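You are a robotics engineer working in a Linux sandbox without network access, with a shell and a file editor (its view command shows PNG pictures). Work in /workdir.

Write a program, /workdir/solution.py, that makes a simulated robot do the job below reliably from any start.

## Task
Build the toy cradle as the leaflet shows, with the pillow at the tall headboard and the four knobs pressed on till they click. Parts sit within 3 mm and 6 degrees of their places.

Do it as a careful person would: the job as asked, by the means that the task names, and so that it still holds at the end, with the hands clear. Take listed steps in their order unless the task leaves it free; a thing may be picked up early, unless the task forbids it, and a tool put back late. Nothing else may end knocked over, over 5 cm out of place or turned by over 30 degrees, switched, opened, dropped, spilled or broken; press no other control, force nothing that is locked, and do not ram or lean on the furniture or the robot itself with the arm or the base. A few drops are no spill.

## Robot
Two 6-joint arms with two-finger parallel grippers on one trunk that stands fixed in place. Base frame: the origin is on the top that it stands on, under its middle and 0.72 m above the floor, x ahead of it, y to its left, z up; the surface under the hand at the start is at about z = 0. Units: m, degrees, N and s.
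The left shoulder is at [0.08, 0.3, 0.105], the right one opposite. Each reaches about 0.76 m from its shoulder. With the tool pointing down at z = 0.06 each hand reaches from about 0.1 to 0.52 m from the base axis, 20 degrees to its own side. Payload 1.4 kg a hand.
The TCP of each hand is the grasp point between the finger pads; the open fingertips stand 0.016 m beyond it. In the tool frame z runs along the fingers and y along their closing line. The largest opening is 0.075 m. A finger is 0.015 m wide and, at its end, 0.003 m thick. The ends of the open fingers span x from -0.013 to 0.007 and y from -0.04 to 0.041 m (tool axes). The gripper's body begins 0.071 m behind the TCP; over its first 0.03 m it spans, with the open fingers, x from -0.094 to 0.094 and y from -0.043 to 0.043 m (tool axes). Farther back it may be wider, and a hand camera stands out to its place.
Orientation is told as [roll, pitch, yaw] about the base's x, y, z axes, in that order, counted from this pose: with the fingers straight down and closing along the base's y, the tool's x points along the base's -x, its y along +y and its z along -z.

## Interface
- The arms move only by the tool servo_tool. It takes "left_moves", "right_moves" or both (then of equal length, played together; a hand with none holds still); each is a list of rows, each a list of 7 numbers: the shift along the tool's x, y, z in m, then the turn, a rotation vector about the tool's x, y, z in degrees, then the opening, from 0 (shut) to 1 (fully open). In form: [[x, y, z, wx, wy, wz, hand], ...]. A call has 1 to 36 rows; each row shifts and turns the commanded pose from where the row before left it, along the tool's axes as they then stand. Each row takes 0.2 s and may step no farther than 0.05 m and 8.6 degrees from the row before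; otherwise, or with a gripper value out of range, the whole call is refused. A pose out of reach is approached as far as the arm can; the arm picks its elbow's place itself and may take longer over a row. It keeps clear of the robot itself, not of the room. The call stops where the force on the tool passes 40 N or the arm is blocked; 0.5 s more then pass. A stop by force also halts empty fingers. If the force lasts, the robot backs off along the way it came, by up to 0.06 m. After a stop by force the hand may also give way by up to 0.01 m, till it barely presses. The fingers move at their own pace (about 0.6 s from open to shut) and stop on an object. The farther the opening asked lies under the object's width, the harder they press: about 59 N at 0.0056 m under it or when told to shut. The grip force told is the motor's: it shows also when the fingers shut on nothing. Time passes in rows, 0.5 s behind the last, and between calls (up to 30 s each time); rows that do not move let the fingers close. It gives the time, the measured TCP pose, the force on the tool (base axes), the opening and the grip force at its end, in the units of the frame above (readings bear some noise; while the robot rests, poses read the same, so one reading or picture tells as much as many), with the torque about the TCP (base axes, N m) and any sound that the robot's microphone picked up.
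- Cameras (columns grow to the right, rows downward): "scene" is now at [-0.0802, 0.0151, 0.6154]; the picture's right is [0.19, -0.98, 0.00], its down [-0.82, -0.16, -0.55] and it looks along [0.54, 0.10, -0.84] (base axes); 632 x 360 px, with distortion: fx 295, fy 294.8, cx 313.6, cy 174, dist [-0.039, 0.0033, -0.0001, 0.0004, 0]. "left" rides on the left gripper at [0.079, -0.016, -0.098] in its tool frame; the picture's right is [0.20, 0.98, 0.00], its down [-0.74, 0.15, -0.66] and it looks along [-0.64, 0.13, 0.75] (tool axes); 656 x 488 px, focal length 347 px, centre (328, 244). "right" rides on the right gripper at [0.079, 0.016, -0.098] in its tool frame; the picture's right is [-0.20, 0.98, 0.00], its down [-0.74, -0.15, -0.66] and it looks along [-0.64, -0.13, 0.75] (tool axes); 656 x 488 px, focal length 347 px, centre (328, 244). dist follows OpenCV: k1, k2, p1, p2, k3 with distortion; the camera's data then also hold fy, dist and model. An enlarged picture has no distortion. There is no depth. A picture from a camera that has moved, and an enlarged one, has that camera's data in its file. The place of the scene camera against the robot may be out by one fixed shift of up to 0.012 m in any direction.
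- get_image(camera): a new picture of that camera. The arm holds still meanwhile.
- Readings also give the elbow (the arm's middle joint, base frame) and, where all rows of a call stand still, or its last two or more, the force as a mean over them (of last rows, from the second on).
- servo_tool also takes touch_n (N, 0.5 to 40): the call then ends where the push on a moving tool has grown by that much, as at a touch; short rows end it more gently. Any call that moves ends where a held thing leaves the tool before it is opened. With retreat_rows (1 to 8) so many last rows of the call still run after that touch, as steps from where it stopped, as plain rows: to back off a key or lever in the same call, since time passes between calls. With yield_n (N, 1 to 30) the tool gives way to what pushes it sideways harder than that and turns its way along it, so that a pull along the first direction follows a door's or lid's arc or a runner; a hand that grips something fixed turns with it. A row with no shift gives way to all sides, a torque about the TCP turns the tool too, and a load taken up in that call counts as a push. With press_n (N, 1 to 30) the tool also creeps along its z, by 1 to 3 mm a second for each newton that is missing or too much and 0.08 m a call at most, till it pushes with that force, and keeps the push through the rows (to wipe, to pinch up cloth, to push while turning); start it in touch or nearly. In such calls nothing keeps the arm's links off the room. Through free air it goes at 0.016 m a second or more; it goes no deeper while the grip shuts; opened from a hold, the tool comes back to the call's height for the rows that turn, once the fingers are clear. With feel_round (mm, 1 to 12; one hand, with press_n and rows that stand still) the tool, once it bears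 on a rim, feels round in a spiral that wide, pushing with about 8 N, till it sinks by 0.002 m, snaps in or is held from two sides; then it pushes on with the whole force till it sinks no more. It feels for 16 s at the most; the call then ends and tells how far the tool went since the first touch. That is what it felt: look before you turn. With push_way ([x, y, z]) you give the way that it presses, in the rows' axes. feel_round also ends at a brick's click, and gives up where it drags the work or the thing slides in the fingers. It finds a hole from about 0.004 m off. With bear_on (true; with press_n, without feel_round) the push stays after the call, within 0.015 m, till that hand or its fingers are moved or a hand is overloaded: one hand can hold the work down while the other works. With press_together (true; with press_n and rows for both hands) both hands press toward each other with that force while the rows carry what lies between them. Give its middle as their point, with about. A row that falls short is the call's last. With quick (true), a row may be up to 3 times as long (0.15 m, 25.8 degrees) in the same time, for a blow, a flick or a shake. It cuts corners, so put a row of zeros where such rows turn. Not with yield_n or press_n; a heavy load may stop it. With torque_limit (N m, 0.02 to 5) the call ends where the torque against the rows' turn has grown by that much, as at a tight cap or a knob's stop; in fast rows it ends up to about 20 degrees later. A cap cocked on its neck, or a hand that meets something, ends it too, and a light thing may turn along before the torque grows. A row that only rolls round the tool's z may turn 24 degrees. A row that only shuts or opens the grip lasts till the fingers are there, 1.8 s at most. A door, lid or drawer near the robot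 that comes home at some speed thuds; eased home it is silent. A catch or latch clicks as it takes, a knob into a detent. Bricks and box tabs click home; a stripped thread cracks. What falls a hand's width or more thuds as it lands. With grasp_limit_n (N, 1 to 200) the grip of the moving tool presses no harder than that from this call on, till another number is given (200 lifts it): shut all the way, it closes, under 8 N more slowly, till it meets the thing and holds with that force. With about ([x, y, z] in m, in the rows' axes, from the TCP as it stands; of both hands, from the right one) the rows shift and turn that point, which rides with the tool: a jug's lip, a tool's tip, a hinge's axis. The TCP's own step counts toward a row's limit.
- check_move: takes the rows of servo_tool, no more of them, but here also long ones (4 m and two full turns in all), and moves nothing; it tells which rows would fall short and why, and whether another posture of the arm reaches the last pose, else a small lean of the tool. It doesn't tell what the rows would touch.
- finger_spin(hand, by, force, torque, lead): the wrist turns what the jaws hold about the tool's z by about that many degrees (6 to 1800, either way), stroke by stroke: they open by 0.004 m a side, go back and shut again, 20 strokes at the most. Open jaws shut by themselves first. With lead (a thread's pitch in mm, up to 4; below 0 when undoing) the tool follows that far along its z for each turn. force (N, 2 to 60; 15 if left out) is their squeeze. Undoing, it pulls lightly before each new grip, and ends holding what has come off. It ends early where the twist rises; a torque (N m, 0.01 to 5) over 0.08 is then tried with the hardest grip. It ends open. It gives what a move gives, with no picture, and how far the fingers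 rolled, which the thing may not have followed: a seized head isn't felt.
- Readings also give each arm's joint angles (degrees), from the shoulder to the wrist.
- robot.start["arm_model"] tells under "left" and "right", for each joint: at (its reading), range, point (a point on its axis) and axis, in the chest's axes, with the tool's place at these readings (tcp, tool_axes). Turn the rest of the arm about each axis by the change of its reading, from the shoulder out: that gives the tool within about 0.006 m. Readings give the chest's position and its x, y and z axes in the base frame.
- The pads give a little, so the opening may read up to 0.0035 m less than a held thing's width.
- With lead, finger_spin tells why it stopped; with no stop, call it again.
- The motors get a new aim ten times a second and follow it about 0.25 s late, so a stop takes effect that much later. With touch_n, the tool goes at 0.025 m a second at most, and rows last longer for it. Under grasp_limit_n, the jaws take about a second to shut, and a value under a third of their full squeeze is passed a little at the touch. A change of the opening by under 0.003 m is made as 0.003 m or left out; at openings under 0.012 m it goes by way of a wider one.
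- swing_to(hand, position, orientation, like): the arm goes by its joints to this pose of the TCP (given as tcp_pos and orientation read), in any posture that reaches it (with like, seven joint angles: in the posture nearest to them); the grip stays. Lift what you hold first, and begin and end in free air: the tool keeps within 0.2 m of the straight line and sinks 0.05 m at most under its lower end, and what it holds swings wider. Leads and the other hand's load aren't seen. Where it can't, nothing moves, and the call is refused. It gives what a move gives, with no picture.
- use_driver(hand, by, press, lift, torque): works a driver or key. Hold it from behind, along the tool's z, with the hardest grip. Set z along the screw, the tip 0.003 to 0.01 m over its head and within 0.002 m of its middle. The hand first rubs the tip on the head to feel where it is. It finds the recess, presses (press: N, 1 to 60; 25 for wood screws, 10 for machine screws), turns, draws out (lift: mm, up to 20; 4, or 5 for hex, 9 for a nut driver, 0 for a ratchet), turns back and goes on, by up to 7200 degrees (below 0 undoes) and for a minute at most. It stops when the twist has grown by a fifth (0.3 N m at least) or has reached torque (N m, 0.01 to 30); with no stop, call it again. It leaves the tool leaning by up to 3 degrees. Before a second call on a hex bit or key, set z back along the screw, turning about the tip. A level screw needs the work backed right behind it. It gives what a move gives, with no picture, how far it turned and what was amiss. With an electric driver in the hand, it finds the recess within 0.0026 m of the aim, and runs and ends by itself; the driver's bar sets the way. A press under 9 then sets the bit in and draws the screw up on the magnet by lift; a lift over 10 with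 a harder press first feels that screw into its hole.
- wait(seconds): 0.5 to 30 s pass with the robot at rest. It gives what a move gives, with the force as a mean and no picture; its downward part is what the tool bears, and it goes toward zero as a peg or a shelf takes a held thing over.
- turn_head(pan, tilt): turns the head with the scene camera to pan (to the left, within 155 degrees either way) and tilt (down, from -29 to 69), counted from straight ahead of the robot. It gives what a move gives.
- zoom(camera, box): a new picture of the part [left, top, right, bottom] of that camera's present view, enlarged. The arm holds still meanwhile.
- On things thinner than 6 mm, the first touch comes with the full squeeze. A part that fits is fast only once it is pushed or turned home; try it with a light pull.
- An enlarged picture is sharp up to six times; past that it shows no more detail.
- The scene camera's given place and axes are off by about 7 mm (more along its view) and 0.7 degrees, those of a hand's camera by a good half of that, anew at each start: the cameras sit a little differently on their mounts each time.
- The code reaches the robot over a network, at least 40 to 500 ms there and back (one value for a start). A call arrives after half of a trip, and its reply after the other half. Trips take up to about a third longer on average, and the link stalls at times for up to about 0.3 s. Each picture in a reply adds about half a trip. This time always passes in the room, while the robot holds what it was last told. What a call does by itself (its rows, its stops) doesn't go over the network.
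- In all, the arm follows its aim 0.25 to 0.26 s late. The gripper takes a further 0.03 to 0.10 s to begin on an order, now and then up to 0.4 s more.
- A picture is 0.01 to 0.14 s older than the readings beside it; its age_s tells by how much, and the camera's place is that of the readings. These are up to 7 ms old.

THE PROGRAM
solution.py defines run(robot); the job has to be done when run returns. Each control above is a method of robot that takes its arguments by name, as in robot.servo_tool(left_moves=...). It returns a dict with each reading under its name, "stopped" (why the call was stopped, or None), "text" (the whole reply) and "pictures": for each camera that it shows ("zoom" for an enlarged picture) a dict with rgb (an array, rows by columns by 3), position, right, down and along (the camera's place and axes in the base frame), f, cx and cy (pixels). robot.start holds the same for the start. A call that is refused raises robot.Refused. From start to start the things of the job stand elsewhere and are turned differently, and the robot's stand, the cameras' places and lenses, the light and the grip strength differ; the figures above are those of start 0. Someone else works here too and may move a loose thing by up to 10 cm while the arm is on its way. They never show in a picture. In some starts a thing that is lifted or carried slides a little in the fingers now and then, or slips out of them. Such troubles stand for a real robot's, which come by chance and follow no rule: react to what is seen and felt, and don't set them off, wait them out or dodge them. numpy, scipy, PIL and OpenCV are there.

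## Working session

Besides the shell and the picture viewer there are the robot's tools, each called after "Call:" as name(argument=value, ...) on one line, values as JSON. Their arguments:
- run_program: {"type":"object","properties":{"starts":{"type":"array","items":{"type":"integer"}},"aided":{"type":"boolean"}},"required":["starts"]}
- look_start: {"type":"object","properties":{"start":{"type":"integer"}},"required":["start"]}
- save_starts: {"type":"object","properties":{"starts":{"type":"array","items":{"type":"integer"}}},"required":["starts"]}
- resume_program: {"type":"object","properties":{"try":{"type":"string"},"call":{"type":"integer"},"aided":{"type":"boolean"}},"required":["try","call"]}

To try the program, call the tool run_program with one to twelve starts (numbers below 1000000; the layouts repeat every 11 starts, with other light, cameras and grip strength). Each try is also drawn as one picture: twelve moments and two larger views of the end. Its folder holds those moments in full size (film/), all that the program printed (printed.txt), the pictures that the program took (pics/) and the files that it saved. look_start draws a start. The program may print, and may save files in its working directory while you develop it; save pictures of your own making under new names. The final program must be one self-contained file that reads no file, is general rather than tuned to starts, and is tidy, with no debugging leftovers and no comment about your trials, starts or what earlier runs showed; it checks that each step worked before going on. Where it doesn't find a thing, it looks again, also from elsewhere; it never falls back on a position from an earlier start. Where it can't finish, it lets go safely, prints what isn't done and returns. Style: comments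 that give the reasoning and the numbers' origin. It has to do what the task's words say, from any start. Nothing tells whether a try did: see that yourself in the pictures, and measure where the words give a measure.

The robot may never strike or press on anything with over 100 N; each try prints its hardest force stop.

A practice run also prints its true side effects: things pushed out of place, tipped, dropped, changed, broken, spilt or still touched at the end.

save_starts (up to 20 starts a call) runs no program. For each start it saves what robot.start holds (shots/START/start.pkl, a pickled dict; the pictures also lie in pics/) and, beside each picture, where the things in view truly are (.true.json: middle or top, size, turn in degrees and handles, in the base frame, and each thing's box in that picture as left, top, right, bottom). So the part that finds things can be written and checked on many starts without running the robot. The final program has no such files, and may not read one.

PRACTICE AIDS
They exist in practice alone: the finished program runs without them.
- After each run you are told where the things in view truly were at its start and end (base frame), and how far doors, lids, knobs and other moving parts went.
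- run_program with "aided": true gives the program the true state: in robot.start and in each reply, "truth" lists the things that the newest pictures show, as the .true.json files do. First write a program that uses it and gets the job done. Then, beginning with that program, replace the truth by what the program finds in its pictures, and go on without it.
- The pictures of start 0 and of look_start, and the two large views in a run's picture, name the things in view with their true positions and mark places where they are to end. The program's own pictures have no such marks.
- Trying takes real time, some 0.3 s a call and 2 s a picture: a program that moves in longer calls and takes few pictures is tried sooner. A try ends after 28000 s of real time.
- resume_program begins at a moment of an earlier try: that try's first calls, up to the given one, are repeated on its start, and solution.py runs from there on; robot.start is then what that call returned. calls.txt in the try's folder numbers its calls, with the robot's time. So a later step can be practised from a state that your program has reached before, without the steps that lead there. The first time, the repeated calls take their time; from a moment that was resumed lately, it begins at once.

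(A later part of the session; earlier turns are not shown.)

```bash
cd /workdir; L=runs/029_start18/log.txt; f(){ awk -v a=$1 -v b=$2 '$1>=a && $1<=b' $L | grep -v 'settle err' | sed 's/  */ /g' | cut -c1-${3:-125}; }; f 78 84; echo; f 301 308 | head -12; echo; f 345 406 | grep -v 'sees floor'; echo; f 409 417; echo; f 670 700 170 | grep -v "sees" | head
```

```text
 78 #42 right sees footboard n=172 sup 0.99 fill 0.98 sur 0.5 [-0.04 -0.3 0.3 -0.24 0.07 0.04]
 79 #43 scene sees footboard n=0 sup 0.00 fill 0.00 sur 0.0 [0. 0. 0. 0. 0. 0.]
 79 see -> None footboard
 79 FIT footboard [-84. 0. 36.]
 81 #44 right sees floor n=142 sup 0.98 fill 0.97 sur 6.1 [-8.35 11.32 -2.4 -0.04 1.52 0.31]
 81 #45 right sees floor n=146 sup 0.99 fill 0.97 sur 4.2 +3 [-8.32 11.16 -2.55 -0.28 1.22 0.42]
 81 #46 right sees floor n=147 sup 0.99 fill 0.97 sur 2.6 +15 [-8.33 11.13 -2.57 -0.36 1.04 0.51]
 81 #47 right sees footboard n=121 sup 0.94 fill 0.97 sur 0.4 [ 0. -0.03 -0.02 0. 0. -0.04]
 82 #48 scene sees floor n=236 sup 0.35 fill 0.81 sur 2.2 [ 3.78 3.08 0. 0. -0. -0.42]
 82 see -> 0.0 floor
 82 #49 scene sees footboard n=37 sup 0.32 fill 0.82 sur 2.8 [-5.26 -3.37 0.44 0. 0.11 0.01]
 82 see -> 0.0 footboard
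 82 !! fit_in Setback the cradle has moved 

 301 #194 scene sees floor n=408 sup 0.94 fill 0.97 sur 0.5 [-0.07 -0.07 0.03 0.01 0.01 0.03]
 301 #195 scene sees spindle n=38 sup 0.95 fill 0.95 sur 1.2 [ 0.07 -0.26 0.67 -0.35 -0.24 -0.01]
 301 misfit 0.09 spindle [ 0.1 -0.2 0.15 0.1 -0.04 -30.01]
 301 misfit 0.09 spindle [ 0.1 -0.2 0.15 0.1 -0.04 -30.01]
 301 SITS spindle floor (287.1 -141.9 0.0 yaw 137.0 lean 0.0) TRUE [0.286, -0.144, 0.018] yaw 137.0 tilt 0 | TRUE [0.236, -0.
 303 stopover 4.7002563504128965
 303 PICK mattress right cost 1.7 tilt 10 at [-5. 0. 7.] (496.6 -478.6 -0.1 yaw 7.9 lean 0.1)
 305 #196 scene sees mattress n=198 sup 0.61 fill 0.99 sur 1.6 [ 0.18 -0.1 -0.13 0.04 0.04 0.11]
 305 #197 scene sees mattress n=198 sup 0.64 fill 1.00 sur 1.2 +3 [-1.34 0.03 -0.1 0.05 -0.02 0.54]
 305 #198 scene sees mattress n=198 sup 0.64 fill 1.00 sur 1.1 +15 [-1.38 0.03 -0.1 0.05 -0.02 0.54]
 306 #199 right sees mattress n=173 sup 0.01 fill 0.92 sur 1.0 [-1.26 0.75 -0.78 0.05 0.1 0.08]
 306 #200 right sees mattress n=116 sup 0.99 fill 1.00 sur 4.9 +3 [-10.5 -13.75 -2.63 -0.36 0.14 -0.04]

 345 #229 scene sees mattress n=59 sup 0.97 fill 0.94 sur 2.6 [ 0.88 -0.34 -0.6 -0.04 0.02 0.03]
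 349 #231 right sees mattress n=168 sup 0.95 fill 0.91 sur 2.4 [-0.04 0.14 -0.06 -0.01 -0.06 -0.1 ]
 350 #233 scene sees mattress n=9 sup 0.56 fill 0.79 sur 0.6 [-0.01 -0.08 0.01 -0. -0. -0.03]
 350 see -> None mattress
 352 #235 right sees mattress n=161 sup 0.89 fill 0.91 sur 2.6 [-0.06 0.15 -0.05 0.03 -0.05 -0.09]
 353 #237 scene sees mattress n=6 sup 0.00 fill 0.81 sur 0.0 [0. 0. 0. 0. 0. 0.]
 353 see -> None mattress
 353 home_in left 7.1 miss [-0.15 -0.18 0.11 0.1 ] n 2 hold [-0.04 -0.07 -1.52 -0.22 -0.92 -1.61]
 356 lower 7.1 went 9.1 F [-1.6 -1.1 -0.6]
 359 #241 right sees mattress n=130 sup 0.93 fill 0.84 sur 2.4 [-0.54 7.13 -0.06 -0. -0.06 -0.54]
 360 #243 scene sees mattress n=58 sup 0.76 fill 0.95 sur 2.3 [ 0.57 -0.27 -0.11 -0. -0.01 0.05]
 362 #245 scene sees mattress n=75 sup 0.91 fill 0.96 sur 1.7 [ 0.75 0.03 -0.06 0.02 -0.23 0.01]
 362 misfit 2.31 mattress [ 0.52 6.91 -0.13 0.02 -0.22 -0.46]
 362 !! check_seat Setback the mattress doesn't sit right 
 364 misfit 2.31 mattress [ 0.52 6.91 -0.13 0.02 -0.22 -0.46]
 364 misfit 2.31 mattress [ 0.52 6.91 -0.13 0.02 -0.22 -0.46]
 364 misfit 2.31 mattress [ 0.52 6.91 -0.13 0.02 -0.22 -0.46]
 372 home_in left 6.4 miss [ 0.56 -0.26] n 2
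 375 lower 8.4 went 8.4 F [-0.9 -0.6 0.6]
 375 press [ 0. 0. -3.] pinch [ 281.19 -146.15 59.3 ] F [-0.9 -0.6 0.6]
 376 press [ 1.39 1.51 -3. ] pinch [ 281.55 -146.97 59.21] F [-0.2 0.9 2.1]
 377 press [ 1.7 2.17 -3. ] pinch [ 286.94 -142.78 59.69] F [-0.5 -1.2 1.9]
 381 #250 right sees mattress n=159 sup 0.97 fill 0.97 sur 2.7 [-0.4 3.97 -0.2 -0. -0.3 -0.46]
 382 #252 scene sees mattress n=86 sup 0.88 fill 0.97 sur 1.9 [ 0.26 0.18 -0.07 0.01 -0.12 -0. ]
 384 #254 scene sees mattress n=85 sup 0.86 fill 0.96 sur 1.2 [ 0.22 0.1 -0.03 0.03 -0.15 0.07]
 384 misfit 1.39 mattress [ 0.06 4.17 -0.12 0.04 -0.38 -0.39]
 384 !! check_seat Setback the mattress doesn't sit right 
 386 misfit 1.39 mattress [ 0.06 4.17 -0.12 0.04 -0.38 -0.39]
 386 misfit 1.39 mattress [ 0.06 4.17 -0.12 0.04 -0.38 -0.39]
 386 misfit 1.39 mattress [ 0.06 4.17 -0.12 0.04 -0.38 -0.39]
 394 home_in left 7.6 miss [0.49 0.57] n 2
 397 lower 9.6 went 9.9 F [-0.9 -1.1 1.8]
 397 press [ 0. 0. -3.] pinch [ 282.17 -145.06 58.83] F [-0.9 -1.1 1.8]
 398 press [ 1. 1.12 -3. ] pinch [ 282.16 -145.49 58.64] F [-1.3 -1. 0.8]
 399 press [ 1.37 1.78 -3. ] pinch [ 285.3 -143.23 59.24] F [-0.1 -0.1 0.4]
 403 #259 right sees mattress n=164 sup 0.95 fill 0.97 sur 1.4 [-1.51 1.9 0.11 -0.02 0.15 -0.19]
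 404 #261 scene sees mattress n=87 sup 0.86 fill 0.95 sur 2.5 [ 0.44 0.12 -0.1 -0.01 -0.14 0.01]
 406 #263 scene sees mattress n=87 sup 0.91 fill 0.95 sur 2.1 [ 0.51 0.08 -0.05 0.01 -0.27 0.1 ]
 406 misfit 0.72 mattress [-0.67 2.05 -0.07 -0.01 -0.29 -0.08]
 406 SITS mattress floor (284.6 -142.3 0.0 yaw 136.7 lean 0.0) TRUE [0.286, -0.144, 0.018] yaw 137.0 tilt 0 | TRUE [0.286, -0
 406 PICK rail right cost 0.9 tilt 10 at [0. 0. 3.5] (317.1 -394.3 0.0 yaw 91.1 lean 0.0)

 409 #265 right sees rail n=106 sup 0.75 fill 0.97 sur 3.7 [ 2.17 6.37 -0.63 0.45 -0.25 0.14]
 409 #266 right sees rail n=112 sup 1.00 fill 1.00 sur 3.3 +3 [-9.1 6.09 1.17 0.23 0.38 0.27]
 413 #267 right sees rail n=211 sup 1.00 fill 1.00 sur 4.2 [-3.66 1.72 -0.32 0.34 0.8 -0.29]
 413 #268 right sees rail n=213 sup 1.00 fill 1.00 sur 3.4 +3 [-3.89 1.77 -0.59 0.32 0.86 -0.3 ]
 413 #269 right sees rail n=212 sup 1.00 fill 1.00 sur 3.2 +15 [-3.79 1.75 -0.46 0.29 0.86 -0.3 ]
 417 #270 right sees rail n=240 sup 0.98 fill 1.00 sur 3.2 [-1.1 0.58 -1.21 0.33 0.65 0.14]
 417 !! home_in Setback the rail has moved 

 670 see -> None knob
 675 see -> 0.0 knob
 675 !! pick Setback the knob isn't where it was 
 680 guess [('0.51', '(436.0 237.0 0.0 yaw 48.0 lean 0.0)'), ('0.45', '(466.0 297.0 0.0 yaw 102.0 lean 0.0)'), ('0.34', '(346.0 714.0 0.0 yaw 66.0 lean 0.0)'), ('0.33', '
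 680 guess [('0.65', '(406.0 225.0 0.0 yaw 180.0 lean 0.0)'), ('0.44', '(325.0 693.0 0.0 yaw 78.0 lean 0.0)'), ('0.41', '(316.0 264.0 0.0 yaw -78.0 lean 0.0)'), ('0.40', 
 680 guess [('0.61', '(421.0 231.0 0.0 yaw 180.0 lean 0.0)'), ('0.40', '(334.0 699.0 0.0 yaw 66.0 lean 0.0)'), ('0.37', '(451.0 288.0 0.0 yaw 102.0 lean 0.0)'), ('0.37', 
 680 guess [('0.67', '(391.0 219.0 0.0 yaw 180.0 lean 0.0)'), ('0.47', '(415.0 270.0 0.0 yaw 102.0 lean 0.0)'), ('0.42', '(307.0 258.0 0.0 yaw -108.0 lean 0.0)'), ('0.41'
 686 seek knob False (269.6 263.7 8.4 yaw 129.0 lean 83.4)
 688 guess [('0.97', '(40.0 -444.0 0.0 yaw -84.0 lean 0.0)'), ('0.50', '(436.0 237.0 0.0 yaw 48.0 lean 0.0)'), ('0.44', '(466.0 297.0 0.0 yaw 102.0 lean 0.0)'), ('0.35', 
 688 guess [('0.89', '(31.0 -417.0 0.0 yaw 90.0 lean 0.0)'), ('0.64', '(406.0 225.0 0.0 yaw 180.0 lean 0.0)'), ('0.44', '(325.0 690.0 0.0 yaw 84.0 lean 0.0)'), ('0.41', '
```

```bash
cd /workdir; ls; wc -l src/*.py; ls runs 2>/dev/null | tail -20
```

```text
build.py
dev
lg
mont.py
pics
runs
shots
sm
solution.py
src
start0
tmp
  148 src/a_base.py
  195 src/b_shapes.py
  285 src/c_sight.py
  145 src/d_belief.py
  155 src/e_arm.py
  201 src/f_world.py
  243 src/g_plan.py
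  564 src/h_job.py
 1936 total
021_start0
022_start0
023_start1
023_start2
023_start5
023_start9
024_start1
025_start1
026_start14
026_start15
026_start16
026_start20
027_start20
028_start17
028_start18
028_start19
028_start21
028_start31
029_start12
029_start18
```

```bash
cd /workdir; cat src/a_base.py src/b_shapes.py
```

```text
import contextlib
import itertools
import math

import cv2
import numpy as np
from scipy.spatial import ConvexHull
from scipy.spatial.transform import Rotation

MM = 0.001
DEG = math.pi / 180


# ---------------------------------------------------------------- poses

def rot(vector):
    return cv2.Rodrigues(np.asarray(vector, float))[0]


def rotvec(matrix):
    return Rotation.from_matrix(matrix).as_rotvec()


def rx(angle):
    return rot([angle * DEG, 0, 0])


def ry(angle):
    return rot([0, angle * DEG, 0])


def rz(angle):
    return rot([0, 0, angle * DEG])


def frame(axes=np.eye(3), origin=(0, 0, 0)):
    pose = np.eye(4)
    pose[:3, :3], pose[:3, 3] = axes, origin
    return pose


def shift(x=0.0, y=0.0, z=0.0):
    return frame(origin=(x, y, z))


def inv(pose):
    return frame(pose[:3, :3].T, -pose[:3, :3].T @ pose[:3, 3])


def apply(pose, points):
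    return np.asarray(points) @ pose[:3, :3].T + pose[:3, 3]


def twist(pose):
    """A small pose as six numbers: its shift and its rotation vector."""
    return np.r_[pose[:3, 3], rotvec(pose[:3, :3])]


def untwist(six):
    return frame(rot(six[3:]), six[:3])


def adjoint(pose):
    """Turns a twist about `pose` into one about the frame that the pose is given in."""
    axes = pose[:3, :3]
    return np.block([[axes, np.cross(pose[:3, 3], axes.T).T], [np.zeros((3, 3)), axes]])


def blend(start, end, part):
    return start @ untwist(part * twist(inv(start) @ end))


def norm(vector):
    return float(np.linalg.norm(vector))


def heading(vector):
    return math.atan2(vector[1], vector[0]) / DEG


def lean(pose):
    """Degrees between a pose's z and the vertical."""
    return math.acos(np.clip(pose[2, 2], -1, 1)) / DEG


def spread(mm, degrees):
    """Standard deviations of a twist, from mm and degrees (one number or three)."""
    return np.r_[np.ones(3) * mm * MM, np.ones(3) * degrees * DEG]


# ---------------------------------------------------------------- the arms

# Lengths, the forearm's built-in bend and the joint ranges are those of robot.start["arm_model"].
SIDE = {"left": 1, "right": -1}
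UPPER_ARM, FOREARM, WRIST, BEND, SHOULDER_OUT = 0.264, 0.25224, 0.074, 13.76, 0.02
WRIST_IN_TOOL = np.array([-0.044, 0, -0.1663])
RANGES = np.array([[-148, 173], [-88, 118], [2, 175], [-88, 88], [2, 178], [-118, 118]])
DOWN = np.diag([-1.0, 1, -1])


def arm_base(hand):
    return np.array([0.06, 0.3 * SIDE[hand], 0.1053])


def forward(hand, joints):
    side = SIDE[hand]
    a, b, c, d, e, f = joints
    slopes = np.array([b, b + c - BEND, b + c + d]) * DEG
    links = np.array([UPPER_ARM, FOREARM, WRIST])
    plane = rz(-side * a)
    wrist = arm_base(hand) + plane @ [SHOULDER_OUT + links @ np.sin(slopes), 0, links @ np.cos(slopes)]
    axes = plane @ ry(b + c + d - 180) @ rx(side * (e - 90)) @ rz(side * f) @ DOWN
    return frame(axes, wrist - axes @ WRIST_IN_TOOL)


def inverse(hand, pose):
    """Elbow-up joint angles for a tool pose; the arm stretched toward it if it is too far."""
    side = SIDE[hand]
    wrist = apply(pose, WRIST_IN_TOOL) - arm_base(hand)
    bearing = heading(wrist)
    m = rz(-bearing) @ pose[:3, :3] @ DOWN
    roll = math.asin(min(1, max(-1, -m[1, 2])))
    pitch, spin = math.atan2(m[0, 2], m[2, 2]), math.atan2(m[1, 0], m[1, 1])
    out = math.hypot(wrist[0], wrist[1]) - SHOULDER_OUT + WRIST * math.sin(pitch)
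    up = wrist[2] + WRIST * math.cos(pitch)
    k = min(1, max(-1, (out * out + up * up - UPPER_ARM ** 2 - FOREARM ** 2) / (2 * UPPER_ARM * FOREARM)))
    b = (math.atan2(out, up) - math.atan2(FOREARM * math.sqrt(1 - k * k), UPPER_ARM + FOREARM * k)) / DEG
    c = math.acos(k) / DEG + BEND
    return np.array([-side * bearing, b, c, pitch / DEG + 180 - b - c, 90 + side * roll / DEG, side * spin / DEG])


def leeway(joints):
    """Degrees to the nearest joint end; an elbow within 20 degrees of straight counts as one."""
    return min((joints - RANGES[:, 0]).min(), (RANGES[:, 1] - joints).min(), joints[2] - BEND - 20)


def tool(origin, yaw=0.0, tilt=0.0):
    """Tool pose with the camera looking toward `yaw` and the fingers tilted that way from straight down."""
    return frame(rz(yaw) @ ry(-tilt) @ DOWN, origin)


def camera_mount(hand):
    """The hand camera (right, down, along) in the tool frame, as the robot tells it."""
    side = SIDE[hand]
    axes = np.array([[0.2035 * side, 0.9792, 0], [-0.739, 0.153 * side, -0.656], [-0.6425, 0.133 * side, 0.7548]])
    return frame(Rotation.from_matrix(axes.T).as_matrix(), [0.0787, -0.0167 * side, -0.097])


# ---------------------------------------------------------------- shapes

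TABLE, WOOD, PINK, WHITE, BROWN, FOAM, BLUISH, DARK, HOLE, CREAM, DULL = range(11)


class Solid:
    """A convex piece of one colour, given by its corners in mm. Vague ones only hide and obstruct."""

    def __init__(self, corners, colour, vague=False):
        hull = ConvexHull(np.asarray(corners, float) * MM)
        self.colour, self.vague = colour, vague
        self.corners = hull.points[hull.vertices]
        self.low, self.high, self.centre = hull.min_bound, hull.max_bound, self.corners.mean(0)
        self.radius = np.linalg.norm(self.corners - self.centre, axis=1).max()
        self.planes = np.unique(hull.equations.round(7), axis=0)
        face = np.repeat(np.arange(len(hull.simplices)), 3)
        other = hull.neighbors.ravel()
        ends = hull.simplices[:, [[1, 2], [2, 0], [0, 1]]].reshape(-1, 2)
        keep = (face < other) & ((hull.equations[face, :3] * hull.equations[other, :3]).sum(1) < 0.99999)
        self.edges = hull.points[ends[keep]]
        self.sides = np.stack([hull.equations[face[keep]], hull.equations[other[keep]]], 1)
        # Points along the edges, about 4 mm apart (more on large pieces), to test for collisions.
        spacing = max(4 * MM, self.radius / 15)
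        points = np.vstack([np.linspace(a, b, 2 + int(2 * norm(b - a) / spacing)) for a, b in self.edges])
        self.skin = points[np.unique(np.floor(points / spacing), axis=0, return_index=True)[1]]

    def outline(self, eye):
        """The edges between a face that the eye sees and one that it doesn't."""
        facing = self.sides @ np.r_[eye, 1] > 0
        return self.edges[facing[:, 0] != facing[:, 1]]

    def entry(self, eye, rays):
        """How far along each unit ray the solid begins (inf on a miss)."""
        found = np.full(len(rays), np.inf)
        to_centre = self.centre - eye
        near = np.flatnonzero(to_centre @ to_centre - (rays @ to_centre) ** 2 < self.radius ** 2)
        if len(near):
            rate = rays[near] @ self.planes[:, :3].T + 1e-12
            cross = -(self.planes @ np.r_[eye, 1]) / rate
            first, last = np.where(rate < 0, cross, -np.inf).max(1), np.where(rate > 0, cross, np.inf).min(1)
            found[near] = np.where((first < last) & (first > 0), first, np.inf)
        return found

    def gap(self, points):
        """A lower bound on each point's distance to the solid (negative inside)."""
        return (points @ self.planes[:, :3].T + self.planes[:, 3]).max(1)


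def block(centre, size, colour, bevel=0.0, vague=False, rounded=False):
    """A box standing on `centre`, with its edges taken off by `bevel`, or rounded to that radius."""
    signs = np.array([[x, y, z] for x in (-1, 1) for y in (-1, 1) for z in (-1, 1)])
    ways = signs[1:] > 0 if rounded else np.eye(3)
    corners = [signs * (np.array(size) / 2 - bevel * (1 - way / norm(way))) for way in ways]
    return Solid(np.vstack(corners) + centre + [0, 0, size[2] / 2], colour, vague)


def turned(profile, colour, x=0.0, y=0.0):
    """A convex turned piece from (radius, height) pairs."""
    angles = np.arange(32) * math.pi / 16
    return Solid([[x + r * math.cos(a), y + r * math.sin(a), z] for r, z in profile for a in angles], colour)


def slab(outline, x, thickness, colour, vague=False):
    """A plate across x, from the (y, z) corners of one half."""
    return Solid([[x + s * thickness / 2, t * y, z] for y, z in outline for s in (-1, 1) for t in (-1, 1)],
                 colour, vague)


def hole(radius, x, y, z):
    return turned([(radius, z), (radius, z + 0.02)], HOLE, x, y)


def pegs(y, top):
    """The 8 mm peg under a post or spindle and the 6.6 mm peg on it; both end in a chamfer."""
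    return [turned([(2.8, -11), (4, -9.8), (4, 0)], WOOD, 0, y),
            turned([(3.3, 66), (3.3, top - 1.1), (2.2, top)], WOOD, 0, y)]


def end_board(outline):
    posts = [block((0, y, 0), (14, 14, 66), WHITE, 0.6) for y in (-45, 45)]
    return posts + pegs(-45, 85) + pegs(45, 85) + [slab(outline, 0, 7, WHITE)]


def finger(side):
    """A finger, a wedge with its pad in the tool's plane y = 0: levels of (z, far x, inner y, outer y)."""
    levels = [(16, -5, 0, 2.7), (-11, -29, 0, 7.55), (-36, -55, 2, 18), (-44, -64, 2, 22), (-68, -96, 2, 24)]
    return [Solid([[x, side * y, z] for z, far, inner, outer in levels[k:k + 2] for x in (5.5, far)
                   for y in (inner, outer)], DARK, vague=k > 0) for k in range(4)]


# All sizes in mm, measured in enlarged pictures. A part's origin is the middle of the face it rests
# on in the finished cradle, and its x runs along the cradle, toward the headboard.
HOLE_X, HOLE_Y = (-84, -28, 28, 84), 45
SHAPES = {
    "floor": [block((0, 0, 20.2), (192, 112, 15.8), WOOD)]
    + [slab([(78, 20), (78, 14), (60, 5), (40, 0)], x, 12, WOOD, vague=True) for x in (-68, 68)]
    + [hole(4.2, x, y, 36) for x in HOLE_X for y in (-HOLE_Y, HOLE_Y)],
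    "holder": [block((0, 0, 0.2), (186, 120, 15.8), BROWN)],
    "headboard": end_board([(38, 7), (38, 54), (31, 68), (24, 77.5), (16, 82.5), (8, 85.3), (0, 86)]),
    "footboard": end_board([(38, 7), (38, 53.5), (20, 55.3), (0, 56)]),
    "spindle": pegs(0, 74) + [turned([(7, 0), (7, 5), (5.3, 9)], PINK), turned([(5.3, 57), (7, 61), (7, 66)], PINK),
                              turned([(5.3, 9), (7.55, 22), (7.55, 44), (5.3, 57)], PINK)],
    "mattress": [block((0, 0, 0), (148, 58, 16), FOAM, 3.5, rounded=True),
                 block((53, 0, 16), (34, 46, 10), CREAM, 3.5, rounded=True)],
    "rail": [block((0, 0, 0.2), (190, 16.1, 9.8), WHITE)] + [hole(3.75, x, 0, 10) for x in HOLE_X],
    "knob": [turned([(8.45, 0), (8.45, 8)], PINK),
             turned([(8.3, 8), (10, 13.4), (10, 18.8), (8.8, 20.8), (4, 24)], PINK)],
    # An A3 sheet leaning back on a prop; the origin is the middle of its lower edge.
    "leaflet": [Solid([[x + t, y, z] for x, z in ((0, 0), (154, 258)) for y in (-210, 210) for t in (0, 1)], WHITE),
                Solid([[x, y, z] for x, z in ((6, 0), (156, 250), (193, 0)) for y in (-205, 205)], WHITE, vague=True)],
    "finger+": finger(1),
    "finger-": finger(-1),
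    # The gripper's body, the wrist, and the camera on its boom.
    "palm": [block(centre, size, DARK, vague=True) for centre, size in (
        ((-44, 0, -101), (104, 110, 35)), ((-44, 0, -210), (70, 70, 110)), ((30, 0, -135), (90, 50, 25)))]
    + [Solid([[x, y, z] for x, z in ((95, -80), (61, -110), (78, -131), (112, -100)) for y in (-40, 40)], DARK, vague=True)],
    "link": [block((0, 0, -30), (85, 85, 320), DARK, 15, vague=True)],
    "foot": [block((0, 0, 0), (110, 110, 130), DARK, 15, vague=True), block((0, 0, 0), (75, 200, 6), DARK, vague=True)],
    "mast": [block((-20, 0, 0), (110, 100, 45), DARK, 10, vague=True), block((-30, 0, 0), (80, 60, 300), DARK, vague=True)],
}


class Body:
    """Some solids at a pose."""

    def __init__(self, solids, pose):
        self.solids, self.pose = solids, pose

    def moved(self, move):
        return Body(self.solids, move @ self.pose)

    def corners(self):
        return apply(self.pose, np.vstack([solid.corners for solid in self.solids]))


def skin(bodies):
    return np.vstack([apply(body.pose, solid.skin) for body in bodies for solid in body.solids if solid.colour != HOLE])


def clearance(points, bodies, enough):
    """The least distance from the points to the bodies, up to `enough`."""
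    for body in bodies:
        corners = body.corners()
        close = points[((points > corners.min(0) - enough) & (points < corners.max(0) + enough)).all(1)]
        own = apply(inv(body.pose), close)
        for solid in body.solids if len(own) else []:
            near = own[((own > solid.low - enough) & (own < solid.high + enough)).all(1)]
            if len(near) and solid.colour != HOLE:
                enough = min(enough, solid.gap(near).min())
        if enough < 0:
            break
    return enough


class Obstacles:
    def __init__(self, bodies):
        self.bodies, self.points = bodies, skin(bodies)

    def gap(self, load, poses, enough):
        """How near some bodies in the tool's frame come to the obstacles over these tool poses.

        Edges are tried against solids both ways round, as a peg can pierce a face between its edges.
        """
        own = skin(load)
        moved = np.vstack([apply(pose, own) for pose in poses])
        enough = clearance(moved, self.bodies, enough)
        near = self.points[((self.points > moved.min(0) - enough) & (self.points < moved.max(0) + enough)).all(1)]
        return enough if enough < 0 else clearance(np.vstack([apply(inv(pose), near) for pose in poses]), load, enough)


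def gripper(pose, width):
    return [Body(SHAPES["finger+"], pose @ shift(y=width / 2)), Body(SHAPES["finger-"], pose @ shift(y=-width / 2)),
            Body(SHAPES["palm"], pose)]


def links(hand, joints):
    """An arm's foot, upper arm and forearm."""
    plane = frame(rz(-SIDE[hand] * joints[0]), arm_base(hand)) @ shift(x=SHOULDER_OUT)
    upper = plane @ frame(ry(joints[1]))
    fore = upper @ frame(ry(joints[2] - BEND), (0, 0, UPPER_ARM))
    return [Body(SHAPES["foot"], shift(*arm_base(hand)[:2])), Body(SHAPES["link"], upper), Body(SHAPES["link"], fore)]


def cast(bodies, eye, rays):
    """Distance to the first solid on each unit ray, and its colour."""
    depth, colour = np.full(len(rays), np.inf), np.full(len(rays), TABLE)
    for body in bodies:
        own_eye, own_rays = apply(inv(body.pose), eye), rays @ body.pose[:3, :3]
        for solid in body.solids:
            entry = solid.entry(own_eye, own_rays)
            nearer = entry < depth
            depth[nearer], colour[nearer] = entry[nearer], solid.colour
    return depth, colour
```

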